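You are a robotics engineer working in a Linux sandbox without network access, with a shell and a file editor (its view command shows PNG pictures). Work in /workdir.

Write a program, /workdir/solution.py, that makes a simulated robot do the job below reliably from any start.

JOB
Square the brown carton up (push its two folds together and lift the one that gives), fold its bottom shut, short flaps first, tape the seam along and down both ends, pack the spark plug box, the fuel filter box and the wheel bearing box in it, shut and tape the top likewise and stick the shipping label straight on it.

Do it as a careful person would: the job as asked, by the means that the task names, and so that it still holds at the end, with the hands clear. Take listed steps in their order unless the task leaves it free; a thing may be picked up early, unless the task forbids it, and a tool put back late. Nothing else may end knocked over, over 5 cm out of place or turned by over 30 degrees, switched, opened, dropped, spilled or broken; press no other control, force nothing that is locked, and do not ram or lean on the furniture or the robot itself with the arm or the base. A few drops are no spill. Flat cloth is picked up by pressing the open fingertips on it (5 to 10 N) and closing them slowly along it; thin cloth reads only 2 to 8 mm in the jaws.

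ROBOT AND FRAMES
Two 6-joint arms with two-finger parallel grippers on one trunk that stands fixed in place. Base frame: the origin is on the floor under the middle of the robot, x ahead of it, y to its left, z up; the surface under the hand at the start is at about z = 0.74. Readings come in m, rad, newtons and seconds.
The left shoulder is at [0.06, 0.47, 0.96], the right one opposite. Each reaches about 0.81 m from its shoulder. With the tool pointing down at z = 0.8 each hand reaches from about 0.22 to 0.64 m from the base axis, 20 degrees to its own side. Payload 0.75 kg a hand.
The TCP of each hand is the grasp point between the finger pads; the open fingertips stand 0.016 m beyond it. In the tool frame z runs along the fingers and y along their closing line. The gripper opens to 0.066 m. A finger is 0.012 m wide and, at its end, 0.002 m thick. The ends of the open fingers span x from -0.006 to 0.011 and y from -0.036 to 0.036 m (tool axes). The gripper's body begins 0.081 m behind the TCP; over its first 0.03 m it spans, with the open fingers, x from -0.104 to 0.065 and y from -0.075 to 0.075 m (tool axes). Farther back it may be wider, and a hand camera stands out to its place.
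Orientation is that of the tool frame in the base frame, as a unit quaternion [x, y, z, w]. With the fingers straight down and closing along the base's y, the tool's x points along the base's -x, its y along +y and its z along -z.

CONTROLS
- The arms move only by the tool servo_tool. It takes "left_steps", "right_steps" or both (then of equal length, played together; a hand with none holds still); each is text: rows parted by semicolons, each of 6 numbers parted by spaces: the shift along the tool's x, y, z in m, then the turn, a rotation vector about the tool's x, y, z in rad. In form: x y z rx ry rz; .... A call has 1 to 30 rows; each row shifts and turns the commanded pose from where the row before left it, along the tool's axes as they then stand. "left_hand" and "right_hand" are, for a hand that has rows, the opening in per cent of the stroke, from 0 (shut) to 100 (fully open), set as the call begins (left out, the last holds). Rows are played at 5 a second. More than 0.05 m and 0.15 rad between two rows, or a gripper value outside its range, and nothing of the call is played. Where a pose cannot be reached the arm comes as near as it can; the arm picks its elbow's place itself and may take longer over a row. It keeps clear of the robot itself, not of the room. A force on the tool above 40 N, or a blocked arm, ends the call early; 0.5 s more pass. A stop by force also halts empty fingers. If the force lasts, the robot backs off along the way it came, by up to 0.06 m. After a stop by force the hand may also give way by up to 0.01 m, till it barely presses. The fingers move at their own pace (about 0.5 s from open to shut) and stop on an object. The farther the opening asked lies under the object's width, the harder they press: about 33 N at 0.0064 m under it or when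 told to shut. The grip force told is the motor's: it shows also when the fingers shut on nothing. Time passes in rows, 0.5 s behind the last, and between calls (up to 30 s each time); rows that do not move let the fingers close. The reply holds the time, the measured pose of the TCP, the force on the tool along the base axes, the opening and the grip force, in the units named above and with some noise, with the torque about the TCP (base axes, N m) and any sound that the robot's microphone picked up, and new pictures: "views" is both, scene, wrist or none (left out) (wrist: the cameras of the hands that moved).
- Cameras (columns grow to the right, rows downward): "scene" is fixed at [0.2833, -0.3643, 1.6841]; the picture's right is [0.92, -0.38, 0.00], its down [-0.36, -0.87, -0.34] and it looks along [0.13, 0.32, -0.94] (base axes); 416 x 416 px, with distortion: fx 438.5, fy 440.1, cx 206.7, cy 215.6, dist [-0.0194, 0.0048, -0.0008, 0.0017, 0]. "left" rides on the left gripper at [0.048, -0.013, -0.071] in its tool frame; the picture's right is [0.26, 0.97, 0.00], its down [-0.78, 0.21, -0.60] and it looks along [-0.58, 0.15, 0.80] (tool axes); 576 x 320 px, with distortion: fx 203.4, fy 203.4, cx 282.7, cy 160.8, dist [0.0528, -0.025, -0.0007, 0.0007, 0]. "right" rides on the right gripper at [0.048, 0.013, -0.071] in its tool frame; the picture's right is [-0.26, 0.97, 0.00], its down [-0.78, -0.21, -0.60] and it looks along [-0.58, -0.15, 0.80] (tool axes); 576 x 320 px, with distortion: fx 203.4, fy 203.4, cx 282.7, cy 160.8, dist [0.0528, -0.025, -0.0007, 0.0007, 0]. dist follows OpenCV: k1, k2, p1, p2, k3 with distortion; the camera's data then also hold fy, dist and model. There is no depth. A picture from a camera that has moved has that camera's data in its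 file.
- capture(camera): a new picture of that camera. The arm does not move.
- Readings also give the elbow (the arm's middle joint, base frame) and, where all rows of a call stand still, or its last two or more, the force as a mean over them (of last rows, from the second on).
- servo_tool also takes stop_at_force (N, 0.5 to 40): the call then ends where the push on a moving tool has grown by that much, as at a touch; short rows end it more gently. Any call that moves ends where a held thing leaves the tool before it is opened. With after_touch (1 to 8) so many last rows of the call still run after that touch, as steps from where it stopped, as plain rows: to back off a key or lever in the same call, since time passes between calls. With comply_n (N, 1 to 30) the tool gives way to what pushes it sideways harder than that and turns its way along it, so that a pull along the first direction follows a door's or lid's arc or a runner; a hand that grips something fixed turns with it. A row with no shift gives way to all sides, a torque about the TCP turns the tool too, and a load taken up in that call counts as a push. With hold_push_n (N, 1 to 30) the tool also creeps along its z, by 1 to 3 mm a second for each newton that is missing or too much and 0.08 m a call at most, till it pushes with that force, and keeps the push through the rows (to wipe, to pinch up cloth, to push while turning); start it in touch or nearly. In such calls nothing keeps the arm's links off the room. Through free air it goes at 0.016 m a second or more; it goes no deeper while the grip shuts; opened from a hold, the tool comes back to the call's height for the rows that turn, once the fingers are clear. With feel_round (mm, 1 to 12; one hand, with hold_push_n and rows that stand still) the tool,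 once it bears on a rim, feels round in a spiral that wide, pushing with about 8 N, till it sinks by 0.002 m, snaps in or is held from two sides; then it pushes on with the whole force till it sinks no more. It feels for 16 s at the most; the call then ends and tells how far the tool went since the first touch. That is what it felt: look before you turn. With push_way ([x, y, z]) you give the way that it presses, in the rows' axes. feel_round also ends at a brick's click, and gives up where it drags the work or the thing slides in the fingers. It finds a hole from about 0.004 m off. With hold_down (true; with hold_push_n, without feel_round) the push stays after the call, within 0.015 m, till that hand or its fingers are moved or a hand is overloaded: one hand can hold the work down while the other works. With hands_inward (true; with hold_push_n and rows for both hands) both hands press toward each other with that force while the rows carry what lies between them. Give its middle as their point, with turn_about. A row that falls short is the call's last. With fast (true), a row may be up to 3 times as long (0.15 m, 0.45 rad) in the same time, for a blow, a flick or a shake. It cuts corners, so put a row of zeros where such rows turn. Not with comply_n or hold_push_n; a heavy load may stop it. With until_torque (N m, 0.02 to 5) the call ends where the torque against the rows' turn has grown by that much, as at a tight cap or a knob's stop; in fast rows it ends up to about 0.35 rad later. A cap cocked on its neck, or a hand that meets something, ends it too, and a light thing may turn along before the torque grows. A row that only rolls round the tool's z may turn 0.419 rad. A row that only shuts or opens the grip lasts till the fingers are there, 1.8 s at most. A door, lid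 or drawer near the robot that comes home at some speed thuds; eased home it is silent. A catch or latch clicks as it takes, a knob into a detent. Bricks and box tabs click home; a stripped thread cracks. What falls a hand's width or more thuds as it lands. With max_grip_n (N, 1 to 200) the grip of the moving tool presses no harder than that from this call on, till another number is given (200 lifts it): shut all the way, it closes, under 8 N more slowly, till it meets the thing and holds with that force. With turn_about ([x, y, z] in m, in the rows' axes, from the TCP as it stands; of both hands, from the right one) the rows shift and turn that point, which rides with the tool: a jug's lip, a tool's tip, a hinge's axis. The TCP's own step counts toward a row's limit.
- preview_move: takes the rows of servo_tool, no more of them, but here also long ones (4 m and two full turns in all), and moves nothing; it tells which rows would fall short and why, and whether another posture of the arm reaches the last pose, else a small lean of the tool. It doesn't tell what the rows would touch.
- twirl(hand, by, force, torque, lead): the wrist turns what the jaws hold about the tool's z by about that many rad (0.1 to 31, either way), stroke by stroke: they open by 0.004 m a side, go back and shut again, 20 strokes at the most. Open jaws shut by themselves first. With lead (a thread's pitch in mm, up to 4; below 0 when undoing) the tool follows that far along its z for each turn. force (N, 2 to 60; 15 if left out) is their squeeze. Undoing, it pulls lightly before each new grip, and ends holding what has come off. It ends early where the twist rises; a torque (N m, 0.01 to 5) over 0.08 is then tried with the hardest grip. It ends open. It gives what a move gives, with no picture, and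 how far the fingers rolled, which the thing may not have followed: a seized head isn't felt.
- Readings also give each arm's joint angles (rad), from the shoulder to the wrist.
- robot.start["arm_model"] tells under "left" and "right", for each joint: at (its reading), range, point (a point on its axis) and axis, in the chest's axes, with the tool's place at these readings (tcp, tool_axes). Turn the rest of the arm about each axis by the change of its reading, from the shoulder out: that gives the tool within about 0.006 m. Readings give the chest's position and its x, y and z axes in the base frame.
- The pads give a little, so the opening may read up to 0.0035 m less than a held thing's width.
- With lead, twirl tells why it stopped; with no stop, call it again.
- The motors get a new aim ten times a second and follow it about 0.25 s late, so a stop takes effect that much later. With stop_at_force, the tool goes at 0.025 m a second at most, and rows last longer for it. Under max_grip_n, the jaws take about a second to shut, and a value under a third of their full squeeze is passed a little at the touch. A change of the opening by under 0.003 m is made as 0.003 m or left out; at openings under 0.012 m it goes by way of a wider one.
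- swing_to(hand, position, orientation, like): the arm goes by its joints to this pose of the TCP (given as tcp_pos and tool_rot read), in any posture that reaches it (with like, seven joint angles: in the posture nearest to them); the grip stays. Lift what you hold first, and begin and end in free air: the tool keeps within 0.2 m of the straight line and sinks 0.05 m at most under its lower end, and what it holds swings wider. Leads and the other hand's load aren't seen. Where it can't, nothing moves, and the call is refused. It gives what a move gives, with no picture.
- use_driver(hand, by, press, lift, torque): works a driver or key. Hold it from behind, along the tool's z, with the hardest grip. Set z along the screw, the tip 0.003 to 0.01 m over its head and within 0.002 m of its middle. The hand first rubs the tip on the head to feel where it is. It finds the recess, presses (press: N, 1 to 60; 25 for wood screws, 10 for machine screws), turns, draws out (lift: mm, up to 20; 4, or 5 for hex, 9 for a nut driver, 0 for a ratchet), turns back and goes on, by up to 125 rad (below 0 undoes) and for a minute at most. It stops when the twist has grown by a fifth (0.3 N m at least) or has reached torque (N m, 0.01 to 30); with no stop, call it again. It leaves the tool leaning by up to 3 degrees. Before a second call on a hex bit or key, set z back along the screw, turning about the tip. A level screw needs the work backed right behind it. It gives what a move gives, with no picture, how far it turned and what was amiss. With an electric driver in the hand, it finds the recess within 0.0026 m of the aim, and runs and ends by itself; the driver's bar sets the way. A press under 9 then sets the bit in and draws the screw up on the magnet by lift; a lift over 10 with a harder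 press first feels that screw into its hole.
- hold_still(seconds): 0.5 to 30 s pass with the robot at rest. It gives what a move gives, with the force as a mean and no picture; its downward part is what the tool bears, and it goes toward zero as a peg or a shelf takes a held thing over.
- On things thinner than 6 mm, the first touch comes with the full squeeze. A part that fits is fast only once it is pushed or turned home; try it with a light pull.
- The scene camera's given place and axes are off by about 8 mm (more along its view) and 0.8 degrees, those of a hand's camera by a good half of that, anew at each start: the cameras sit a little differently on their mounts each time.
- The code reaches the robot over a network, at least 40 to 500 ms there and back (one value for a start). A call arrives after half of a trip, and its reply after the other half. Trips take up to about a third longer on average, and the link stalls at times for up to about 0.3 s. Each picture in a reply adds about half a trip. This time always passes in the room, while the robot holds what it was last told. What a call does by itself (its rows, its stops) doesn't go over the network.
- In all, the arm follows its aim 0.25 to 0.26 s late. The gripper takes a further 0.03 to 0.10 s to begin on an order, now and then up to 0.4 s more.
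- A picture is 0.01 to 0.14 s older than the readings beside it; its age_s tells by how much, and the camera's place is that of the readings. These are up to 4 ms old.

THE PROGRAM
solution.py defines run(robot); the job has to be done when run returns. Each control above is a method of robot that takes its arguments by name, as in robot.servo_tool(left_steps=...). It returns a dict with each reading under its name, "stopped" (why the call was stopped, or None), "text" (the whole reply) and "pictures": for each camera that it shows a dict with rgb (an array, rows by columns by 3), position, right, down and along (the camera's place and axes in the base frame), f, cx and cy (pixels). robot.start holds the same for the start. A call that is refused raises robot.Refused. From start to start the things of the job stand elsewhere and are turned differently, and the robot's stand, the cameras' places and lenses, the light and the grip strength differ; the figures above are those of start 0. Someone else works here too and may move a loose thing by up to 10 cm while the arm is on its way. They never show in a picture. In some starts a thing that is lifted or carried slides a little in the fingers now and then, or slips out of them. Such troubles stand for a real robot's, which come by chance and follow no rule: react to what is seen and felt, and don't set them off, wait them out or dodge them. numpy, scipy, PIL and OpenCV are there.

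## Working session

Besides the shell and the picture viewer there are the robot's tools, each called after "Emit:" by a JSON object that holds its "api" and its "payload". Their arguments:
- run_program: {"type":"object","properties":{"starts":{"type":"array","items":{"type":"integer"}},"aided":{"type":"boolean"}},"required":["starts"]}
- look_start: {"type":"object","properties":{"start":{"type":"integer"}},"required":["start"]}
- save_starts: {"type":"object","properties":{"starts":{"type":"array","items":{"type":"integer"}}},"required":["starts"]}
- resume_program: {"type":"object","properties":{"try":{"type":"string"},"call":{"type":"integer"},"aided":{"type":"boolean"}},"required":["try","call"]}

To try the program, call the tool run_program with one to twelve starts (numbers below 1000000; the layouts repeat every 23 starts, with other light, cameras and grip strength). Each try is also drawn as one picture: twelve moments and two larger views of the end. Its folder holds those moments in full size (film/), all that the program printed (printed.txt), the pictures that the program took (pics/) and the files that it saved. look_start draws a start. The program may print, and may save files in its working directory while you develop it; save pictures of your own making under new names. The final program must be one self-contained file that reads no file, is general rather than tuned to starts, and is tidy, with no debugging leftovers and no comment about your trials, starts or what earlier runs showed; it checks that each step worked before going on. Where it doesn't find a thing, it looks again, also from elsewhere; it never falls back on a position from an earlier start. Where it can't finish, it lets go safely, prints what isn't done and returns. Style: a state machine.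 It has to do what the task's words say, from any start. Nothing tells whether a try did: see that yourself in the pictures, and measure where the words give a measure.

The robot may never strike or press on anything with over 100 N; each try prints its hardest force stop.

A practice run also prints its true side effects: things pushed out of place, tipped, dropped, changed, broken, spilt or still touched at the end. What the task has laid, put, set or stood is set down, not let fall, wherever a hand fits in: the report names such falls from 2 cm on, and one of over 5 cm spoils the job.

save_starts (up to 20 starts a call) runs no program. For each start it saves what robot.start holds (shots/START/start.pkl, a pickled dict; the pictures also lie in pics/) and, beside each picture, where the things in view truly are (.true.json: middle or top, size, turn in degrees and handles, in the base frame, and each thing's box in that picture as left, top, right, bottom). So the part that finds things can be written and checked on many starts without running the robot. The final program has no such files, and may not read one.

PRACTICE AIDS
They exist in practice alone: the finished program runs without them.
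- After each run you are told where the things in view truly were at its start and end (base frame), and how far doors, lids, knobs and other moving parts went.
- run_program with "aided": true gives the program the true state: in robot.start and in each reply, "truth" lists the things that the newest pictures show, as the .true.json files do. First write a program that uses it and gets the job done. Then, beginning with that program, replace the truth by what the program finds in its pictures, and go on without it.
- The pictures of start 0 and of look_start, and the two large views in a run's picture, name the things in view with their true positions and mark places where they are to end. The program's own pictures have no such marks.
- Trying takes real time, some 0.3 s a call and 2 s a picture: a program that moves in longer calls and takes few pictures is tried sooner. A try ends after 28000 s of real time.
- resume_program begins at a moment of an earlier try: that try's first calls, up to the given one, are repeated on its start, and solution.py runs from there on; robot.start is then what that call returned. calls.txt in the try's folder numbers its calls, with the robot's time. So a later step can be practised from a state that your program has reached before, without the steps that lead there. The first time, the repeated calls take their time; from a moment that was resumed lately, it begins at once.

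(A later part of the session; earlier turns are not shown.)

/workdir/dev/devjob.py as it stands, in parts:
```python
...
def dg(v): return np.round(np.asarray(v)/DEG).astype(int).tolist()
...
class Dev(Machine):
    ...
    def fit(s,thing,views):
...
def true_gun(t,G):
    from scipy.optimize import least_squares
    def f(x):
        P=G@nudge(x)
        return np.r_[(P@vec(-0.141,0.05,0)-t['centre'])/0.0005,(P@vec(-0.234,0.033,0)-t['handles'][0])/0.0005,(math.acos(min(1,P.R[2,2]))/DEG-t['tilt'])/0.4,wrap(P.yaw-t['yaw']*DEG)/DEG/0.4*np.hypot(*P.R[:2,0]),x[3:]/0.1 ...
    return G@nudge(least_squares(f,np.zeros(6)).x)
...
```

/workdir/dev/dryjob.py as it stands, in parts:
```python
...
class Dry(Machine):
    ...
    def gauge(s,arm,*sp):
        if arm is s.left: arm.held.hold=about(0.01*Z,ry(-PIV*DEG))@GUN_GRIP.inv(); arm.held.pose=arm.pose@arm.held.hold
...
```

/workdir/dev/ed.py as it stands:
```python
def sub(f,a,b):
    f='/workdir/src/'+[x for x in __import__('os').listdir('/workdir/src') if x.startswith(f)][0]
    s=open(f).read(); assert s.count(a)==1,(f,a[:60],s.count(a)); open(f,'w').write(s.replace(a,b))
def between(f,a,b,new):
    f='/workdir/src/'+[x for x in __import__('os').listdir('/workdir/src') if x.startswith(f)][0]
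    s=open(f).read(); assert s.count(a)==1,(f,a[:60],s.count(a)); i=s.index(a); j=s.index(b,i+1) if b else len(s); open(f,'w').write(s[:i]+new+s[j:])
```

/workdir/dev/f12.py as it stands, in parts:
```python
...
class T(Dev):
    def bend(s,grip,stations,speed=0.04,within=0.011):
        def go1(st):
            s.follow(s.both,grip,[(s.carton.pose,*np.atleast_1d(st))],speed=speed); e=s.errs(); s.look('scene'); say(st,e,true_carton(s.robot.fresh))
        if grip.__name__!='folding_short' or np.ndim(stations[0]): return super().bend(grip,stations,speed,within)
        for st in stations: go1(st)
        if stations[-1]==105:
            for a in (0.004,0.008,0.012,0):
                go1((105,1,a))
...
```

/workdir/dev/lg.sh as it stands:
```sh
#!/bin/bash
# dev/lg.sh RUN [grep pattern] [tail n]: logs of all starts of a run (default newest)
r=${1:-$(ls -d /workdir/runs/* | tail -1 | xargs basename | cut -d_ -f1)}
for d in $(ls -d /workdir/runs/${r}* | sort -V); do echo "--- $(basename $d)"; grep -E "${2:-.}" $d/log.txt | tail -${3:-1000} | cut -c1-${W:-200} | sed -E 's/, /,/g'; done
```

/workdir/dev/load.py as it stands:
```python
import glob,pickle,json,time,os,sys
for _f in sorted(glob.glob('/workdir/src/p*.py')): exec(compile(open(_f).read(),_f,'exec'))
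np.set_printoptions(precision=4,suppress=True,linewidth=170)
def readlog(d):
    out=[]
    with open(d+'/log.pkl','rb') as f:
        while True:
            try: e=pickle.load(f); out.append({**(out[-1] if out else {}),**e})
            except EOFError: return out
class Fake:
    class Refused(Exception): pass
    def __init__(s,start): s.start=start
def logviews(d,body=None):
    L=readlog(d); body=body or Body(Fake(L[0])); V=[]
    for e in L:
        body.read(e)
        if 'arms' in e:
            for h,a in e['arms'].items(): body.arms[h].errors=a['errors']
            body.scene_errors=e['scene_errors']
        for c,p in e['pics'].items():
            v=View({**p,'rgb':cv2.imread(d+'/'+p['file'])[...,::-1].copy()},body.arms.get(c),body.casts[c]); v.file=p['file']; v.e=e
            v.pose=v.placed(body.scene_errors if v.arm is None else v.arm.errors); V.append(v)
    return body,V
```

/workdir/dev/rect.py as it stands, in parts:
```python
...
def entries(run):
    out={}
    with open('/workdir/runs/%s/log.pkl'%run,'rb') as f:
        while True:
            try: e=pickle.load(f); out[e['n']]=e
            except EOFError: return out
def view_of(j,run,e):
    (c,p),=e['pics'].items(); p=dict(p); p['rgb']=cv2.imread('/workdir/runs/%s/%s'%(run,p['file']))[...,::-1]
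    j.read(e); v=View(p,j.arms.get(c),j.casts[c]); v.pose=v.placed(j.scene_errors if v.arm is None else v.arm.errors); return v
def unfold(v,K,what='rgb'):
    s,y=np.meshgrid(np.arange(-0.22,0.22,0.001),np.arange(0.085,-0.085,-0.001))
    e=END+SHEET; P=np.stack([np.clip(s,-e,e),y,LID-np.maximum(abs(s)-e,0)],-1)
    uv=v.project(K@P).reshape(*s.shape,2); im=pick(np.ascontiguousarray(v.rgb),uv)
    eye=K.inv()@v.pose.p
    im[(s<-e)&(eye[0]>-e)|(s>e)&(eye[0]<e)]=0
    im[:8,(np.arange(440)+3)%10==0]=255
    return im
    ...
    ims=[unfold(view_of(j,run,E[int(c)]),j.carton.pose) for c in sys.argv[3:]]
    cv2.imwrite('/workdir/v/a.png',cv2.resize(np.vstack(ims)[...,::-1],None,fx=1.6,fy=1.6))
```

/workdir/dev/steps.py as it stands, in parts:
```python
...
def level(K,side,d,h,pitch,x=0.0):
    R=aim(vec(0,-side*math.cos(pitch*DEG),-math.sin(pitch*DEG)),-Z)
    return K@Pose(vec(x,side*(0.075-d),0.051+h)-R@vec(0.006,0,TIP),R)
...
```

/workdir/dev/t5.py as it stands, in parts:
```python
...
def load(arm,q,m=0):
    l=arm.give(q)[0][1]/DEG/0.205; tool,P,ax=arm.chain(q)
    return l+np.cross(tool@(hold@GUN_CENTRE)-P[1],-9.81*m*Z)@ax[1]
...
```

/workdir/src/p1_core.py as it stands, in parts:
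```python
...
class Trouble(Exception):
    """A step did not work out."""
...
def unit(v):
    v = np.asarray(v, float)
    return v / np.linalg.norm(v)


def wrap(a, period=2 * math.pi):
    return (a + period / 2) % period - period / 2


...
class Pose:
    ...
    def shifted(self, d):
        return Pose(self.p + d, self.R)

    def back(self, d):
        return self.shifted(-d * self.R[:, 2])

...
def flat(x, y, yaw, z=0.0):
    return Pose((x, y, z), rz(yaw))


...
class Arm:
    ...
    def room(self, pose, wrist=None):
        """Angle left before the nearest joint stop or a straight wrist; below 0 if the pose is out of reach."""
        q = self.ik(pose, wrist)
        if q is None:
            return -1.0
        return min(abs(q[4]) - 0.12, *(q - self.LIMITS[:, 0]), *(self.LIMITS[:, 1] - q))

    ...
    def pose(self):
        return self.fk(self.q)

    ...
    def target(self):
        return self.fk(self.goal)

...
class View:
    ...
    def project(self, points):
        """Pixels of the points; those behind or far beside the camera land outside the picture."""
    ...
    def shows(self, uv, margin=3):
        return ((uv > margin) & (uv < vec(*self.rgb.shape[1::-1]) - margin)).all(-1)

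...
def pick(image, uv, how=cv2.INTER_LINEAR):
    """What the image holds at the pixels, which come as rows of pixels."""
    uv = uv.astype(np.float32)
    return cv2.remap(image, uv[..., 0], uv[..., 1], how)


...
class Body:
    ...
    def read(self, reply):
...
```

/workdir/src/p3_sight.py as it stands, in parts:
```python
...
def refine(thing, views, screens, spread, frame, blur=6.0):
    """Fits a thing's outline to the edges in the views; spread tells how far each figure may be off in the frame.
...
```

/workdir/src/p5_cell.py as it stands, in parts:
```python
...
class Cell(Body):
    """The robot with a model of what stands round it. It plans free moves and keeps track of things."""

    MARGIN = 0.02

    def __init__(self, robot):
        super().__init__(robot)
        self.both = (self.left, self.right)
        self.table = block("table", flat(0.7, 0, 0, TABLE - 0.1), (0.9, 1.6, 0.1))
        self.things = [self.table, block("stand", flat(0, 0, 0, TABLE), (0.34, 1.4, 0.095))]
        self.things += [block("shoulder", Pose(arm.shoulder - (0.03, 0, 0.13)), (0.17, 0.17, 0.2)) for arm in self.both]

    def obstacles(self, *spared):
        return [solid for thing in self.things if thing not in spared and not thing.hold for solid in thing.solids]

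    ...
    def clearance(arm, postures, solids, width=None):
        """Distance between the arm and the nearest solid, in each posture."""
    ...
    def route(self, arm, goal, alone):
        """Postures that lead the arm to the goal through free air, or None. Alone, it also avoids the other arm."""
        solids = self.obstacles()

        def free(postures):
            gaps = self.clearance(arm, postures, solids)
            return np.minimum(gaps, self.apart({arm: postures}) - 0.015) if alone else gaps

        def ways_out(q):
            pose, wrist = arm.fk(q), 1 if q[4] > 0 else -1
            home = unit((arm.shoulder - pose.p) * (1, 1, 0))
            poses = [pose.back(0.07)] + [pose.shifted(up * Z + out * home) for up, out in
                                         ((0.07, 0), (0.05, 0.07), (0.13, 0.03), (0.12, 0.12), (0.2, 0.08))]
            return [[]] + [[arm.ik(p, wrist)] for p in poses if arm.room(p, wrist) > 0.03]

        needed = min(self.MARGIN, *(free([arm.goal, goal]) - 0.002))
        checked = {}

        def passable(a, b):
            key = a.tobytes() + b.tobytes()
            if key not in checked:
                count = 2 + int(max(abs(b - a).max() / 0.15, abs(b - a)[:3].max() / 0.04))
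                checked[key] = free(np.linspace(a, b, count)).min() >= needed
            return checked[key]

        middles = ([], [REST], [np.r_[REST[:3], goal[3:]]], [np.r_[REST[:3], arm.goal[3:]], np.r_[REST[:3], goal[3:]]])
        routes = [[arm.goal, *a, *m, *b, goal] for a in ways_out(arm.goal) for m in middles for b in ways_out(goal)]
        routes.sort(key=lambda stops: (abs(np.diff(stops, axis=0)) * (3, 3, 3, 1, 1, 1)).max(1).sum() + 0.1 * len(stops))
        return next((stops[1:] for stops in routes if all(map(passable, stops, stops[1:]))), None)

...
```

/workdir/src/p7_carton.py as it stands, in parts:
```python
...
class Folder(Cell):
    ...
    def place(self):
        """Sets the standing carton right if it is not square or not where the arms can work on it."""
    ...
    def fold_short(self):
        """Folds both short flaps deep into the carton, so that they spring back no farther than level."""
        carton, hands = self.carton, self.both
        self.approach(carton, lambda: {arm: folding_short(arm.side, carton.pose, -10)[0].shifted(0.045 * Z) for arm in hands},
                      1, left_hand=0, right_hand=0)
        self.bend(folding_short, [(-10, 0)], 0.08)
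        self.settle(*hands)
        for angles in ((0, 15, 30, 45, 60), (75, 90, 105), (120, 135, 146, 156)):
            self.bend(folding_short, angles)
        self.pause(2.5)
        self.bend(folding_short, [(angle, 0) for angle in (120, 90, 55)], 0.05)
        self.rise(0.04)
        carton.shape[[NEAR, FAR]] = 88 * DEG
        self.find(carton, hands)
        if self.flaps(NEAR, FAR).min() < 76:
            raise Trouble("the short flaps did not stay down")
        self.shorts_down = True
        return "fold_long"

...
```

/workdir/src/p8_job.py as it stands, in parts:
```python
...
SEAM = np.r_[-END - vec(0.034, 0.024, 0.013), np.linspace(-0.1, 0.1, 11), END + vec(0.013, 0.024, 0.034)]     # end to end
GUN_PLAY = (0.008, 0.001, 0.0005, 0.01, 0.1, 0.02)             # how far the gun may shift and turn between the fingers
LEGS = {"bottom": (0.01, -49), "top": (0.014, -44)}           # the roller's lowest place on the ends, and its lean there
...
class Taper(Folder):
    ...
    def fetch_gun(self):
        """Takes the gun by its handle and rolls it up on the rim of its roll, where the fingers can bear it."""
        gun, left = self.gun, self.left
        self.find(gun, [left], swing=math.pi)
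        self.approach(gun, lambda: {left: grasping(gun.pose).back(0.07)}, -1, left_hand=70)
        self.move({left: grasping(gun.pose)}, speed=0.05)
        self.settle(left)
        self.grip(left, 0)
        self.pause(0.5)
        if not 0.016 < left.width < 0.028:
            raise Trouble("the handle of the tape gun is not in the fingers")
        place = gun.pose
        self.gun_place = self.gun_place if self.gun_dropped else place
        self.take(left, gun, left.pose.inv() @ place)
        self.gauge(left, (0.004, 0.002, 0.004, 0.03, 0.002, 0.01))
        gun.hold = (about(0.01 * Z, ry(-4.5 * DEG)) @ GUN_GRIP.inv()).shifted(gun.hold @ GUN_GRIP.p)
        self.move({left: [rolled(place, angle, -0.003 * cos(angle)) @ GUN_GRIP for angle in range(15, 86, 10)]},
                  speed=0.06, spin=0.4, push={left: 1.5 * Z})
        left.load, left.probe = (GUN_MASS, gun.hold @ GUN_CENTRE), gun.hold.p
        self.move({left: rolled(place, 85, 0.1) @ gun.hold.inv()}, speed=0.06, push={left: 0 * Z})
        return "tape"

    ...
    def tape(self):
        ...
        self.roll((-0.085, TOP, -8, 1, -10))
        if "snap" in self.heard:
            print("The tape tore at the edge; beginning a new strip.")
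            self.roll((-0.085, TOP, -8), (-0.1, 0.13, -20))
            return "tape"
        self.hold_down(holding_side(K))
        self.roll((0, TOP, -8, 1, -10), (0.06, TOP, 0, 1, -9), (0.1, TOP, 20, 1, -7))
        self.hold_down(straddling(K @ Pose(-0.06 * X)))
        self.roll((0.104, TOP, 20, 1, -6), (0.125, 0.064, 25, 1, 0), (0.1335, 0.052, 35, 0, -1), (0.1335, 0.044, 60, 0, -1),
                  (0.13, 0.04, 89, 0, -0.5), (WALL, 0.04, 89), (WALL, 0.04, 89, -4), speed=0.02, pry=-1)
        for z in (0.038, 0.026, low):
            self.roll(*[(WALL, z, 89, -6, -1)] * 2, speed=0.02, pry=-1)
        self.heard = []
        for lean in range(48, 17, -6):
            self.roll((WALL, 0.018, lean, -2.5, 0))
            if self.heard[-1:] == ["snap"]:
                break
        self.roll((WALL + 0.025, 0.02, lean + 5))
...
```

Emit:
{"api": "resume_program", "payload": {"try": "108_start24", "call": 116, "aided": true}}

```text
start 24: the program ran to its end; ended at 240 s after 50 calls; force stops 0; side effects: none; picture: runs/109_start24/film.png
truly, at the start (base frame, m): spark plug box middle [0.283, -0.351, 0.759], turned -91.0 degrees; brown carton inside top [0.346, 0.068, 0.818], turned -93.0 degrees; fuel filter box middle [0.357, -0.376, 0.763], turned -91.0 degrees; wheel bearing box middle [0.363, -0.267, 0.758], turned -91.0 degrees; shipping label middle [0.488, -0.343, 0.821], turned -91.0 degrees; brown carton front bottom flap middle [0.302, 0.07, 0.742], turned to 0.0 degrees (shut 90.0, open 0.0); brown carton left wall middle [0.392, 0.1, 0.748], turned to 2.0 degrees (shut 90.0, open 0.0); brown carton left bottom flap middle [0.307, 0.105, 0.748], turned to 0.0 degrees (shut 90.0, open 0.0); brown carton back wall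 middle [0.382, -0.084, 0.751], turned to 178.0 degrees (shut 90.0, open 0.0); brown carton back bottom flap middle [0.293, -0.08, 0.751], turned to 0.0 degrees (shut 90.0, open 0.0); brown carton front top flap middle [0.479, 0.06, 0.742], turned to 0.0 degrees (shut 90.0, open 0.0); brown carton left top flap middle [0.477, 0.096, 0.748], turned to 0.0 degrees (shut 90.0, open 0.0); brown carton right wall middle [0.38, -0.12, 0.744], turned to 2.0 degrees (shut 90.0, open 0.0); brown carton right bottom flap middle [0.295, -0.115, 0.744], turned to -0.0 degrees (shut 90.0, open 0.0); brown carton back top flap middle [0.471, -0.089, 0.751], turned to 0.0 degrees (shut 90.0, open 0.0); label feeder middle [0.514, -0.343, 0.783], turned -91.0 degrees
truly, at the end (base frame, m): brown carton middle [0.326, 0.098, 0.866], turned -143.0 degrees; spark plug box middle [0.283, -0.351, 0.759], turned -91.0 degrees; brown carton inside top [0.372, 0.036, 0.911], turned -143.0 degrees; fuel filter box middle [0.357, -0.376, 0.763], turned -91.0 degrees; wheel bearing box middle [0.363, -0.267, 0.758], turned -91.0 degrees; shipping label middle [0.488, -0.343, 0.821], turned -91.0 degrees; brown carton front bottom flap middle [0.317, 0.109, 0.952], turned to -22.2 degrees (shut 90.0, open 0.0); brown carton back bottom flap middle [0.429, -0.035, 0.953], turned to -21.5 degrees (shut 90.0, open 0.0); brown carton right bottom flap middle [0.314, -0.007, 0.913], turned to 90.1 degrees (shut 90.0, open 0.0); brown carton right wall middle [0.284, -0.03, 0.866], turned to 91.0 degrees (shut 90.0, open 0.0); brown carton left bottom flap middle [0.432, 0.081, 0.913], turned to 90.7 degrees (shut 90.0, open 0.0); brown carton back wall middle [0.42, -0.023, 0.866], turned to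 89.0 degrees (shut 90.0, open 0.0); brown carton left wall middle [0.462, 0.104, 0.866], turned to 91.0 degrees (shut 90.0, open 0.0); brown carton right top flap middle [0.284, -0.03, 0.782], turned to 0.1 degrees (shut 90.0, open 0.0); brown carton front top flap middle [0.326, 0.098, 0.778], turned to 0.3 degrees (shut 90.0, open 0.0); brown carton back top flap middle [0.42, -0.024, 0.778], turned to -0.5 degrees (shut 90.0, open 0.0)
truly, parts that move: brown carton front bottom flap turns from 90 (shut) to 0 (open) degrees: 0 at the start, -44.5 to 0.3 on the way, -22.2 at the end; brown carton left wall turns from 90 (shut) to 0 (open) degrees: 2 at the start, 2 to 135 on the way, 91 at the end; brown carton left bottom flap turns from 90 (shut) to 0 (open) degrees: 0 at the start, 0 to 153.8 on the way, 90.7 at the end; brown carton back wall turns from 90 (shut) to 0 (open) degrees: 178 at the start, 45 to 178 on the way, 89 at the end; brown carton back bottom flap turns from 90 (shut) to 0 (open) degrees: 0 at the start, -42.9 to 0 on the way, -21.5 at the end; brown carton front top flap turns from 90 (shut) to 0 (open) degrees: 0 at the start, -0.3 to 0.8 on the way, 0.3 at the end; brown carton left top flap turns from 90 (shut) to 0 (open) degrees: 0 at the start, 0 to 0 on the way, 0 at the end; brown carton right wall turns from 90 (shut) to 0 (open) degrees: 2 at the start, 2 to 135 on the way, 91 at the end
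Not done: shut and tape its bottom; pack the spark plug box; pack the fuel filter box; pack the wheel bearing box; shut and tape its top; stick the label straight on it.
```

```bash
cd /workdir; dev/lg.sh "" "TRUE" 22 | cut -c1-150
```

```text
--- 109_start24
 123 fit carton ok v3 0.80/552 d1,0.4 [374,31,865] h37.3 [-5,-1,0,-22,-22] TRUE [374,36,866] h36.8 s3.4 Bb-22 Fb-22
0 l[-6,-4,-1] F[13,-7,2] r[3,-1,1] F[-9,-11,-5] TRUE [372,34,866] h37.4 s3.5 Bb-22 Fb-22 Lb5 Rb4
15 l[-2,-1,-2] F[14,-6,1] r[1,-2,0] F[-12,-12,-3] TRUE [373,35,867] h38.1 s-4.0 Bb-22 Fb-22 Lb15 Rb14
30 l[-3,0,0] F[-6,10,0] r[1,0,2] F[-5,-8,2] TRUE [373,37,867] h38.1 s-3.5 Bb-22 Fb-22 Lb31 Rb29
45 l[-3,-2,2] F[-5,10,2] r[1,-1,4] F[-8,-11,3] TRUE [373,37,866] h38.1 s-3.5 Bb-22 Fb-22 Lb44 Rb40
60 l[-7,-4,3] F[-8,8,3] r[4,1,5] F[-4,-6,5] TRUE [373,37,866] h38.1 s-3.5 Bb-22 Fb-22 Lb60 Rb55
75 l[-7,-4,3] F[-8,7,3] r[4,1,3] F[-6,-9,4] TRUE [373,37,866] h38.1 s-3.5 Bb-22 Fb-22 Lb73 Rb70
90 l[-6,-4,3] F[-11,8,4] r[4,0,3] F[-1,-3,6] TRUE [373,37,866] h38.1 s-3.5 Bb-22 Fb-22 Lb84 Rb82
105 l[-5,-2,0] F[-11,7,2] r[4,-1,2] F[-4,-10,2] TRUE [374,38,866] h38.1 s-2.4 Bb-22 Fb-22 Lb101 Rb101
(105,1,0.004) l[-4,-1,-4] F[8,-13,3] r[1,1,0] F[8,13,6] TRUE [372,39,866] h39.6 s-0.4 Bb-22 Fb-22 Lb107 Rb105
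(105,1,0.008) l[-4,-1,-5] F[9,-13,3] r[1,1,-1] F[8,14,2] TRUE [373,38,866] h41.2 s2.0 Bb-22 Fb-22 Lb106 Rb106
(105,1,0.012) l[-3,0,-3] F[9,-12,3] r[-1,3,0] F[8,15,2] TRUE [372,39,866] h41.5 s2.6 Bb-22 Fb-22 Lb106 Rb106
(105,1,0) l[-3,3,-2] F[-11,9,1] r[3,-3,1] F[-5,-12,2] TRUE [374,38,866] h37.7 s-1.2 Bb-22 Fb-22 Lb106 Rb103
120 l[-1,2,-1] F[-12,9,1] r[2,-4,1] F[-3,-10,1] TRUE [374,37,866] h37.2 s-1.7 Bb-22 Fb-22 Lb118 Rb118
135 l[-1,3,-1] F[-2,-2,6] r[0,-2,2] F[-5,-11,2] TRUE [374,38,866] h36.8 s-1.8 Bb-22 Fb-22 Lb134 Rb133
146 l[0,2,0] F[-2,-4,7] r[-1,-2,1] F[5,4,8] TRUE [374,38,866] h37.2 s-1.7 Bb-22 Fb-22 Lb144 Rb151
156 l[-1,3,-1] F[-3,-4,7] r[2,0,1] F[15,17,2] TRUE [374,38,866] h37.0 s-1.6 Bb-22 Fb-22 Lb154 Rb153
 166 fit carton ok v3 0.75/774 d2,0.2 [372,33,865] h37.1 [0,90,91,-22,-20] TRUE [373,37,866] h37.0 s-0.9 Bb-22 Fb-22 Lb91 Rb90
```

```bash
cd /workdir/dev; python3 - <<'E'
from ed import *
sub('p7','''        for angles in ((0, 15, 30, 45, 60), (75, 90, 105), (120, 135, 146, 156)):
            self.bend(folding_short, angles)
''','''        self.bend(folding_short, (0, 15, 30, 45, 60), within=0.014)
        for aside, angles in ((0.004, (65, 75, 90, 105)), (0.009, [105]), (-0.002, [105])):
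            self.bend(folding_short, [(angle, 1, aside * self.loose) for angle in angles], within=0.02)
            if max((arm.pose.p - arm.target.p)[2] for arm in hands) < 0.008:
                break
        else:
            raise Trouble("the short flaps do not pass between the long walls")
        self.bend(folding_short, (120, 135, 146, 156), within=0.013)
''')
sub('p7','''        """Folds both short flaps deep into the carton, so that they spring back no farther than level."""''','''        """Folds both short flaps deep into the carton, so that they spring back no farther than level.

        They only pass between the long walls while the carton is square; opposite shifts of the hands shear it so.
        """''')
E
cat > t22.py <<'E'
from rect import *
j,n=pickle.load(open('/workdir/runs/108_start24/ck_141_place.pkl','rb'))
print(j.carton.pose.p,j.carton.pose.yaw/DEG,dg(j.carton.shape),[dg(a.goal) for a in j.both])
def travel(goals,**o):
    for arm,q in goals.items():
        print(arm.name,dg(q),'start',[(t.name,round(1000*j.clearance(arm,[arm.goal],t.solids)[0])) for t in j.things if j.clearance(arm,[arm.goal],t.solids)[0]<0.03],
          'goal',[(t.name,round(1000*j.clearance(arm,[q],t.solids)[0])) for t in j.things if j.clearance(arm,[q],t.solids)[0]<0.03], j.route(arm,q,False) is not None)
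        P=arm.fk(q); home=unit((arm.shoulder-P.p)*(1,1,0))
        for p in [P.back(0.07)]+[P.shifted(up*Z+out*home) for up,out in ((0.07, 0), (0.05, 0.07), (0.13, 0.03), (0.12, 0.12), (0.2, 0.08))]:
            r=arm.room(p,-1); print('   room %.2f'%r, r>0 and round(1000*j.clearance(arm,np.linspace(q,arm.ik(p,-1),6),j.obstacles()).min()), r>0 and round(1000*j.clearance(arm,[arm.ik(p,-1)],j.obstacles()).min()))
    sys.exit()
j.travel=travel; j.place()
E
python3 t22.py; grep -n "^REST" ../src/*.py
```

```text
[0.3654 0.0327 0.8655] 40.85994288960118 [-5, 56, 45, -21, -21, 0, 0, 0, 0] [[27, -3, 108, 27, 63, -48], [33, 2, 101, 32, 61, -39]]
left [66, 21, 149, 11, -68, -2] start [] goal [('stand', 28)] False
   room 0.28 9 9
   room 0.51 15 15
   room 0.26 -1 -1
   room 0.48 19 39
   room 0.20 -18 -18
   room 0.24 17 66
right [26, 46, 86, -88, -70, 51] start [] goal [('carton', 26)] True
   room 0.48 26 59
   room 0.57 11 11
   room 0.56 25 25
   room 0.58 4 16
   room 0.52 13 20
   room 0.53 12 85
../src/p2_survey.py:205:REST = vec(-0.25, -0.55, 2.1, 0.0, 1.45, -0.25)
```

```bash
cd /workdir/dev; python3 - <<'E'
from ed import *
between('p5','''        needed = min(self.MARGIN''','''    def travel(''','''        ends, checked = free([arm.goal, goal]).min() - 0.002, {}

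        def gap(a, b):
            key = a.tobytes() + b.tobytes()
            if key not in checked:
                count = 2 + int(max(abs(b - a).max() / 0.15, abs(b - a)[:3].max() / 0.04))
                checked[key] = free(np.linspace(a, b, count)).min()
            return checked[key]

        middles = ([], [REST], [np.r_[REST[:3], goal[3:]]], [np.r_[REST[:3], arm.goal[3:]], np.r_[REST[:3], goal[3:]]])
        routes = [[arm.goal, *a, *m, *b, goal] for a in ways_out(arm.goal) for m in middles for b in ways_out(goal)]
        routes.sort(key=lambda stops: (abs(np.diff(stops, axis=0)) * (3, 3, 3, 1, 1, 1)).max(1).sum() + 0.1 * len(stops))
        for margin, stops in itertools.product(self.MARGINS, routes):
            if all(gap(a, b) >= min(margin, ends) for a, b in zip(stops, stops[1:])):
                return stops[1:]
        return None

''')
sub('p5','    MARGIN = 0.02\n','    MARGINS = (0.02, 0.014, 0.008)                # room to be left on a free way: as much as can be had\n')
E
grep -n MARGIN ../src/*.py; python3 t22.py | grep -E "^left|^right"; cd ..; awk '/== tape top/{c++} c>=1' runs/108_start34/log.txt | grep -vE "^ *$" | sed -E 's/ TRUE.*//; s/ax \[[^]]*\]//; s/, /,/g' | cut -c1-125 | head -64
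```

```text
../src/p5_cell.py:12:    MARGINS = (0.02, 0.014, 0.008)                # room to be left on a free way: as much as can be had
../src/p5_cell.py:72:        for margin, stops in itertools.product(self.MARGINS, routes):
left [66, 21, 149, 11, -68, -2] start [] goal [('stand', 28)] True
right [26, 46, 86, -88, -70, 51] start [] goal [('carton', 26)] True
== tape top call 602 t1077
 605 gauge [0,-4,5] [-0.0,-1.5,-1.6] []
 606 aim [0,-1,-10] [-0.1,2.4,0.0]
 607 roll [-0.134,0.035,-44.0] T [-131,0,24] lean -43  r [-5,0,-2] dw0.0
 611 roll [-0.125,0.014,-44.0] T [-120,-2,13] lean -43  r [-5,0,-2] dw0.0
  #612 heard: rip
 612 roll [-0.125,0.014,-44.0,4.5] T [-121,-2,11] lean -43  r [-5,0,-2] dw0.0
  #613 heard: rip
 613 roll [-0.125,0.024,-47.0,4.5,1.0] T [-120,-3,23] lean -45  r [-5,0,-2] dw0.3
  #614 heard: rip
 614 roll [-0.125,0.035,-50.0,4.5,1.0] T [-122,-2,33] lean -48  r [-5,0,-2] dw0.3
 615 roll [-0.125,0.045,-53.0,4.5,1.0] T [-121,-2,43] lean -51  r [-5,0,-2] dw0.3
 616 roll [-0.125,0.052,-52.0,2.0,1.0] T [-116,-2,57] lean -52  r [-5,0,-2] dw0.3
 617 roll [-0.123,0.073,-34.0,0.5,1.0] T [-119,-3,73] lean -33  r [-5,0,-2] dw0.3
 618 roll [-0.106,0.072,-12.0,1.5,0.0] T [-97,-1,73] lean -13  r [-5,0,-2] dw0.0
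  #619 heard: rip
 619 roll [-0.099,0.064,-8.0,1.5,-10.0] T [-97,-1,65] lean -7  r [-5,0,-2] dw0.0
 620 roll [-0.085,0.064,-8.0,1.0,-10.0] T [-90,0,64] lean -5  r [-5,0,-2] dw0.0
  #621 heard: rip
  #625 heard: rip,rip,rip,rip
  #626 heard: rip,rip
 626 roll [0.1,0.064,20.0,1.0,-7.0] T [109,0,65] lean 19  r [-1,-4,-3] dw0.0
 633 roll [0.125,0.04,89.0,-4.0] T [124,-4,61] lean 92  r [-3,-1,-3] dw0.0
 634 roll [0.125,0.038,89.0,-6.0,-1.0] T [124,-3,59] lean 92  r [-3,-1,-3] dw0.0
 635 exp the roller has left it: l[4,-4,13] F[-8,2,6]
 635 roll [0.125,0.026,89.0,-6.0,-1.0] T [125,-3,57] lean 93  r [-3,-1,-3] dw0.0
 636 exp the roller has left it: l[5,-3,16] F[-5,3,8]
TROUBLE tape top call 636 the roller has left its way ['p8_job.py",line 108,in tape','p8_job.py",line 49,in roll','p1_core.py
TRUE [430,68,792] h42.7 s0.5 Bt90 Ft90 Lt90 Rt90
== return_gun top call 641 t1167
  #642 heard: snap
 643 gauge [-6,-1,4] [0.1,-1.4,-0.1] []
== check_seam top call 650 t1190
 654 fit carton ok v3 0.64/662 d1,0.5 [424,66,792] h43.1 [-1,90,89,92,91]
  tape l ...###########--- legs ['---------------------#######....']
  tape r ##############... legs ['################################']
 658 fit carton ok v3 0.64/656 d0,0.2 [424,66,792] h42.8 [-1,90,89,92,91]
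  tape l ...###########--- legs ['--------------------############']
  tape r ##############... legs ['################################']
TROUBLE check_seam top call 658 the tape does not cover the seam and both ends ['p8_job.py",line 164,in check_seam']
TRUE [430,68,792] h42.5 s0.7 Bt90 Ft90 Lt90 Rt90
END t1196 wall 1365 calls 661 undone 2
```

```bash
cd /workdir; awk '/== tape top/{c++} c<1' runs/108_start34/log.txt | tail -150 | awk '/== fold_long top/{c++} c>=1' | sed -E 's/ax \[[^]]*\]//; s/, /,/g; s/Bb90 |Fb90 |Lb90 |Rb90//g' | cut -c1-135 | head -5; echo; grep -n "^==" runs/108_start34/log.txt | tail -22 | cut -d' ' -f2-5 | tr '\n' ';'; echo; awk '/== tape bottom/{c++} c>=1' runs/108_start34/log.txt | grep -E "aim|roll \[0.1|tape [lr]|TROUBLE|snap|== tape" | sed -E 's/ax \[[^]]*\]//; s/, /,/g' | cut -c1-125 | head -36
```

```text
== fold_long top call 521 t944
 530 fit carton ok v3 0.79/559 d1,0.4 [342,21,792] h22.7 [1,90,88,-62,-63] TRUE [349,23,792] h23.2 s0.3 Bt-64 Ft-64 Lt89  Rt90
 537 exp the long flaps are not: r[-3,-3,-3] F[-1,-1,17]
 540 fit carton ok v2 0.70/403 d1,0.5 [341,22,792] h23.2 [2,91,89,92,91] TRUE [347,23,792] h23.2 s0.5 Bt90 Ft90 Lt90 Rt90
 546 fit carton ok v3 0.82/568 d1,0.3 [341,22,792] h23.5 [1,95,95,43,45] TRUE [348,24,792] h23.7 s0.5 Bt44 Ft44 Lt89  Rt89

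stand_up top call 375;place top call 397;splay top call 397;place top call 415;fetch_box top call 415;pack top call 429;place top call 444;fetch_box top call 444;pack top call 459;place top call 473;fetch_box top call 473;pack top call 486;place top call 503;fold_short top call 503;fold_long top call 521;place top call 547;place top call 566;fold_long top call 566;fetch_gun top call 586;tape top call 602;return_gun top call 641;check_seam top call 650;
== tape bottom call 176 t301
 180 aim [-1,0,-19] [-0.1,5.1,0.0] TRUE [-1,-2,-22] [-0.0,5.4,1.1]
 198 roll [0.1,0.064,20.0,1.0,-7.0] T [110,0,66] lean 19  r [-1,0,-2] dw0.0
 205 roll [0.125,0.04,89.0,-4.0] T [134,2,44] lean 90  r [-4,1,-2] dw0.0
 206 roll [0.125,0.038,89.0,-6.0,-1.0] T [134,2,43] lean 89  r [-4,1,-2] dw0.0
 207 roll [0.125,0.026,89.0,-6.0,-1.0] T [133,0,30] lean 90  r [-4,1,-2] dw0.0
 208 roll [0.125,0.01,89.0,-6.0,-1.0] T [133,1,15] lean 90  r [-4,1,-2] dw0.0
 209 roll [0.125,0.018,48.0,-2.5,0.0] T [132,3,16] lean 47  r [-4,1,-2] dw0.9
 210 roll [0.125,0.018,42.0,-2.5,0.0] T [133,4,17] lean 40  r [-4,1,-2] dw0.9
  #211 heard: snap
 211 roll [0.125,0.018,36.0,-2.5,0.0] T [135,4,17] lean 34  r [-4,1,-2] dw0.9
 212 roll [0.15,0.02,41.0] T [166,3,17] lean 37  r [-4,1,-2] dw0.9
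 213 roll [0.17,0.09,35.0] T [189,4,89] lean 31  r [-4,1,-2] dw0.9
  tape l ...############-# legs ['####----###########-------------']
  tape r ##############... legs ['#############-------------------']
  tape l ...###########--- legs ['##------------------------------']
  tape r ###-##########... legs ['##############-----------------#']
TROUBLE check_seam bottom call 231 the tape does not cover the seam and both ends ['p8_job.py",line 164,in check_seam']
== tape bottom call 299 t546
 303 aim [-2,0,-25] [-0.0,7.3,0.0] TRUE [-4,-5,-27] [0.0,7.6,-0.0]
 320 roll [0.1,0.064,20.0,1.0,-7.0] T [115,2,66] lean 18  r [-4,1,-2] dw0.0
 327 roll [0.125,0.04,89.0,-4.0] T [134,1,47] lean 90  r [-3,-1,-2] dw0.0
 328 roll [0.125,0.038,89.0,-6.0,-1.0] T [134,0,45] lean 89  r [-3,-1,-2] dw0.0
 329 roll [0.125,0.026,89.0,-6.0,-1.0] T [134,1,31] lean 90  r [-3,-1,-2] dw0.0
 330 roll [0.125,0.01,89.0,-6.0,-1.0] T [134,-1,15] lean 89  r [-3,-1,-1] dw0.0
 331 roll [0.125,0.018,48.0,-2.5,0.0] T [132,1,22] lean 47  r [-3,-1,-1] dw0.9
 332 roll [0.125,0.018,42.0,-2.5,0.0] T [135,1,20] lean 41  r [-3,-1,-1] dw0.9
 333 roll [0.125,0.018,36.0,-2.5,0.0] T [137,2,21] lean 34  r [-3,-1,-1] dw0.9
  #334 heard: snap
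 334 roll [0.125,0.018,30.0,-2.5,0.0] T [139,0,21] lean 28  r [-3,-1,-1] dw0.9
 335 roll [0.15,0.02,35.0] T [170,1,21] lean 31  r [-3,-1,-1] dw0.9
 336 roll [0.17,0.09,35.0] T [191,3,90] lean 31  r [-3,-1,-1] dw0.9
  tape l ...############## legs ['###################------------.']
  tape r ##############... legs ['#############-------------------']
== tape top call 602 t1077
 606 aim [0,-1,-10] [-0.1,2.4,0.0] TRUE [7,2,-12] [-0.7,2.7,2.4]
```

```bash
cd /workdir/dev; grep -n "fresh" harness.py | head -5; cat > t23.py <<'E'
from rect import *
import re
def trueK(T,K):
    W={n:vec(*T[('brown carton '+n).strip()]['centre']) for n in ('','back wall','left wall','right wall') if ('brown carton '+n).strip() in T}
    for a,b,c,d in (('','back wall','left wall','right wall'),('left wall','right wall','','back wall')):
        for a,b in ((a,b),(b,a)):
            if a not in W and all(k in W for k in (b,c,d)): W[a]=W[c]+W[d]-W[b]
    if len(W)<4: return None
    x=W['left wall']-W['right wall']; return flat(*np.mean(list(W.values()),0)[:2],K.yaw+wrap(math.atan2(x[1],x[0])-K.yaw,math.pi),K.p[2])
def cases():
  for f in sorted(glob.glob('/workdir/runs/10[78]_*/ck_*_tape.pkl')):
    run=f.split('/')[-2]; j,n=pickle.load(open(f,'rb')); E=entries(run); log=open('/workdir/runs/%s/log.txt'%run).read()
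    marks=[next(int(m) for m in re.findall(r' (\d+) roll \['+p,log) if int(m)>n) for p in (r'-0.134,',r'0.1,',r'0.125, ?0.04,')]
    vs=[]; obs=[]; T={}; Kt=None
    for k in range(n+1,marks[-1]+1):
        if E[k]['pics']: vs.append((view_of(j,run,E[k]),j.left.pose))
        else: j.read(E[k])
        T={t['name']:t for t in E[k].get('truth') or []} if not isinstance(E[k].get('truth'),dict) else E[k]['truth']
        Kt=trueK(T,j.carton.pose) or Kt
        if k in marks and 'red tape gun' in T and Kt: obs.append((j.left.pose,Kt.inv()@true_gun(T['red tape gun'],j.left.pose@j.gun.hold).p))
    if len(obs)==3: yield run[9:]+j.end[0],j,vs,obs
C=list(cases()); pickle.dump(C,open('/tmp/aims.pkl','wb')); print(len(C))
E
python3 t23.py; cat > t24.py <<'E'
from rect import *
C=pickle.load(open('/tmp/aims.pkl','rb'))
def trial(name,play,scene,show=False):
    R=[]
    for nm,j,vs,obs in C:
        g=j.gun; (v0,P),(v1,_)=vs[:2]; g.pose=P@g.hold
        refine(g,[v0],[],play,P.back(-0.01),20.0)
        if scene: refine(g,[v1],[],scene,P)
        H=P.inv()@g.pose; R.append(np.concatenate([(t-(j.carton.pose.inv()@A@H).p)[[0,2]] for A,t in obs])*1000)
        if show: print(nm,np.round(R[-1]).astype(int).tolist(),end=' ')
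    R=np.array(R); print('\n'*show+name,'mean',np.round(R.mean(0),1),'sd',np.round(R.std(0),1),'min',np.round(R.min(0)),'max',np.round(R.max(0)))
if __name__=='__main__':
  trial('now',GUN_PLAY,(0.002,0.002,0.004,0,0.06),True)
  trial('rz.003',GUN_PLAY[:5]+(0.003,),(0.002,0.002,0.004,0,0.06))
  trial('rz0',GUN_PLAY[:5]+(0,),(0.002,0.002,0.004,0,0.06))
  trial('scene rz',GUN_PLAY,(0.002,0.002,0.004,0,0.06,0.02))
  trial('rz0 scene rz',GUN_PLAY[:5]+(0,),(0.002,0.002,0.004,0,0.06,0.01))
E
python3 t24.py
```

```text
7:        s.fresh={t['name']:t for t in r.get('truth') or []}; s.truth.update(s.fresh); s.clock=r.get('clock',s.clock); s.last=r
39:    T=px.fresh; c=''
64:    T=b.robot.fresh; g=lambda n:T.get('brown carton '+n)
31
0b [-1, 0, -2, 2, -2, 1] 0t [-1, 1, -3, 3, -2, 5] 10b [-1, 0, 0, 2, 2, 1] 10t [-1, -2, 1, 1, 1, 0] 14b [-2, 3, -2, 0, -2, -1] 14t [-2, 2, -3, 1, -2, 3] 18b [1, 6, 2, 3, 0, 0] 18t [-1, 4, -1, 4, 1, 4] 19b [-2, 5, 1, 6, 3, 5] 19t [-3, 0, -5, 3, 0, 7] 4b [0, 0, 0, 1, -2, 2] 4t [-2, -1, -2, 0, 0, 2] 6b [0, 0, -1, -2, -1, -5] 6t [0, 1, 2, -2, -3, 1] 9b [-3, 1, -1, 5, 3, 5] 9t [-2, 1, -2, 4, 1, 5] 26b [-1, 0, 0, 3, -1, 3] 26t [-3, 0, -4, 3, -1, 4] 28b [1, 5, 3, -2, -1, -4] 28t [0, 4, 4, 0, 1, -3] 31b [-3, 2, 0, 3, 0, 1] 31t [-2, 1, -1, 2, -2, 1] 34b [-4, 2, -3, 6, 1, 5] 34b [-6, 4, -2, 8, 3, 6] 34t [-1, -6, -6, 1, -5, 11] 36b [0, 2, -5, -1, -3, -9] 36t [0, 0, -5, -2, -5, 0] 38b [-2, 1, -1, 2, -2, 2] 38t [-2, 1, 1, 3, -1, 0] 39b [-3, -1, -7, -1, -4, -2] 39t [-1, 1, -4, -2, -5, -3] 
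now mean [-1.6  1.1 -1.4  1.7 -0.9  1.4] sd [1.5 2.3 2.7 2.5 2.2 3.8] min [-6. -6. -7. -2. -5. -9.] max [ 1.  6.  4.  8.  3. 11.]
rz.003 mean [-1.1  1.6 -0.9  1.5 -0.9  0.8] sd [1.7 2.7 2.4 2.8 2.8 3.1] min [-6. -4. -6. -4. -8. -8.] max [2. 8. 4. 8. 4. 6.]
rz0 mean [-1.3  1.9 -0.6  1.8 -0.5  0.7] sd [1.5 2.4 2.4 2.6 2.4 3. ] min [-6. -2. -6. -2. -6. -8.] max [2. 8. 4. 8. 4. 6.]
scene rz mean [-1.6  1.1 -1.4  1.7 -0.9  1.4] sd [1.5 2.5 2.9 2.5 2.2 4.1] min [-5. -7. -8. -3. -5. -9.] max [ 1.  5.  4.  8.  3. 12.]
rz0 scene rz mean [-1.3  1.8 -0.7  1.8 -0.6  0.8] sd [1.5 2.3 2.3 2.6 2.4 3. ] min [-6. -2. -6. -2. -5. -8.] max [2. 8. 4. 8. 4. 6.]
```

```bash
cd /workdir/dev; python3 - <<'E'
from ed import *
sub('p8','GUN_PLAY = (0.008, 0.001, 0.0005, 0.01, 0.1, 0.02)             #','GUN_PLAY = (0.008, 0.001, 0.0005, 0.01, 0.1)                   #')
sub('p8','''(0.125, 0.064, 25, 1, 0), (0.1335, 0.052, 35, 0, -1), (0.1335, 0.044, 60, 0, -1),
                  (0.13, 0.04, 89, 0, -0.5),''','''(0.127, 0.065, 25, 1, 0), (0.138, 0.054, 35, 0, -1), (0.138, 0.043, 60, 0, -1),
                  (0.133, 0.039, 89, 0, -0.5),''')
sub('p8','self.gauge(left, (0.004, 0.002, 0.004, 0.03, 0.002, 0.01))','self.gauge(left, (0.004, 0.002, 0.004, 0.03, 0.002, 0.01))')
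E
grep -A16 " 198 roll" ../runs/108_start34/log.txt | grep "#" | tr '\n' ' '; cat > t18.py <<'E'
from rect import *
ims=[]
for pat in sys.argv[1:]:
  f=glob.glob('/workdir/runs/%s*_check_seam.pkl'%pat.replace(':','/ck_'))[0]
  run=f.split('/')[-2]; j,n=pickle.load(open(f,'rb')); E=entries(run); j.carton.taped=True; group=[]; row=[]
  for c in range(n+1,n+9):
        if c not in E: break
        if E[c]['pics']: group.append(view_of(j,run,E[c]))
        else: j.read(E[c])
        if len(group)==3:
            Cell.fit(j,j.carton,group); row+=[np.clip(unfold(group[2],j.carton.pose)[:,:140]*2.2,0,255),np.clip(unfold(group[1],j.carton.pose)[:,300:]*2.2,0,255)]; group=[]
  while len(row)<4: row+=[0*row[0]]
  ims.append(np.hstack(row))
cv2.imwrite('/workdir/v/a.png',cv2.resize(np.vstack(ims)[...,::-1].astype(np.uint8),None,fx=1.5,fy=1.5))
E
ls ../runs/108_start34/*check_seam*; python3 t18.py 108_start34:22
```

```text
  #205 heard: rip   #207 heard: rip   #208 heard: rip   #211 heard: snap ../runs/108_start34/ck_223_check_seam.pkl
../runs/108_start34/ck_348_check_seam.pkl
../runs/108_start34/ck_650_check_seam.pkl
```

View /workdir/v/a.png

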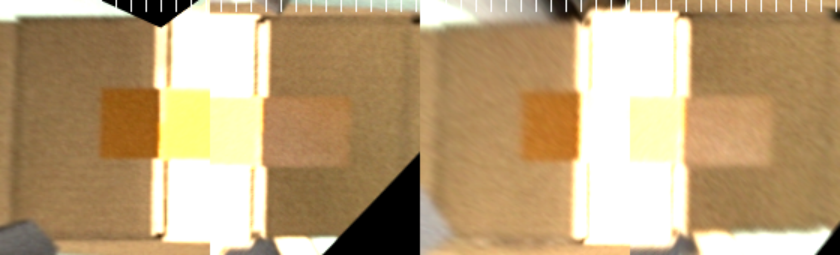

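```bash
cd /workdir/dev; cat > t25.py <<'E'
from rect import *
def vals(j,view,depths):
    sg=view.arm.side; K=j.carton.pose
    across = np.r_[np.linspace(-0.012, 0.012, 10), np.linspace(0.044, 0.062, 5), np.linspace(-0.062, -0.044, 5)]
    pts=np.array([[K@vec(sg*(END+SHEET),y,LID-d) for y in across] for d in depths]); uv=view.project(pts).reshape(len(depths),-1,2)
    t=pick(view.tints,uv).reshape(len(depths),4,5,3).mean(2); plain=view.shows(uv).reshape(len(depths),4,5).all(2)&(t[...,2]>0.12)
    card=(t*plain[...,None])[:,2:].sum(1)/np.maximum(plain[:,2:].sum(1),1)[:,None]
    return (t[:,:2]-card[:,None])[plain[:,:2].all(1)&plain[:,2:].any(1)]
A={'tape':[],'bare':[]}
for f in sorted(glob.glob('/workdir/runs/10[78]_*/ck_*_check_seam.pkl')):
  run=f.split('/')[-2]; j,n=pickle.load(open(f,'rb')); E=entries(run); j.carton.taped=True; group=[]
  if j.end=='top' and '34' in run: continue
  for c in range(n+1,n+9):
        if c not in E: break
        if E[c]['pics']: group.append(view_of(j,run,E[c]))
        else: j.read(E[c])
        if len(group)==3:
            if Cell.fit(j,j.carton,group):
              for v in group[1:]:
                if abs((j.carton.pose.inv()@v.pose.p)[0])<0.2: continue
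                A['tape']+=list(vals(j,v,(0.013,0.024,0.032)))
                if j.end=='bottom': A['bare']+=list(vals(j,v,(0.07,0.08,0.09)))
            group=[]
pickle.dump(A,open('/tmp/A.pkl','wb'))
for k,a in A.items():
    a=np.array(a); print(k,len(a))
    for nm,x in (('rg',a[...,1].min(1)),('|gb|',abs(a[...,2]).min(1)),('|l|',abs(a[...,0]).min(1)),('rg+|gb|/2',(a[...,1]+abs(a[...,2])/2).min(1)),('rg+l/5',(a[...,1]+np.maximum(a[...,0],0)/5).min(1))): print('  ',nm,np.round(np.percentile(x,[0,1,3,10,50,90,97,99,100]),3))
E
python3 t25.py
```

```text
tape 186
   rg [0.004 0.016 0.053 0.082 0.156 0.242 0.25  0.254 0.261]
   |gb| [0.011 0.031 0.042 0.07  0.311 0.753 0.793 0.824 0.836]
   |l| [0.    0.002 0.006 0.024 0.123 0.27  0.315 0.33  0.353]
   rg+|gb|/2 [0.052 0.064 0.08  0.117 0.307 0.617 0.65  0.66  0.665]
   rg+l/5 [0.057 0.062 0.072 0.089 0.156 0.242 0.25  0.254 0.261]
bare 102
   rg [-0.024 -0.023 -0.02  -0.016 -0.005  0.003  0.01   0.014  0.027]
   |gb| [0.    0.    0.    0.001 0.004 0.015 0.024 0.043 0.047]
   |l| [0.    0.    0.001 0.002 0.015 0.037 0.052 0.061 0.083]
   rg+|gb|/2 [-0.023 -0.019 -0.016 -0.012 -0.001  0.01   0.026  0.031  0.053]
   rg+l/5 [-0.023 -0.022 -0.019 -0.015 -0.001  0.008  0.015  0.02   0.039]
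```

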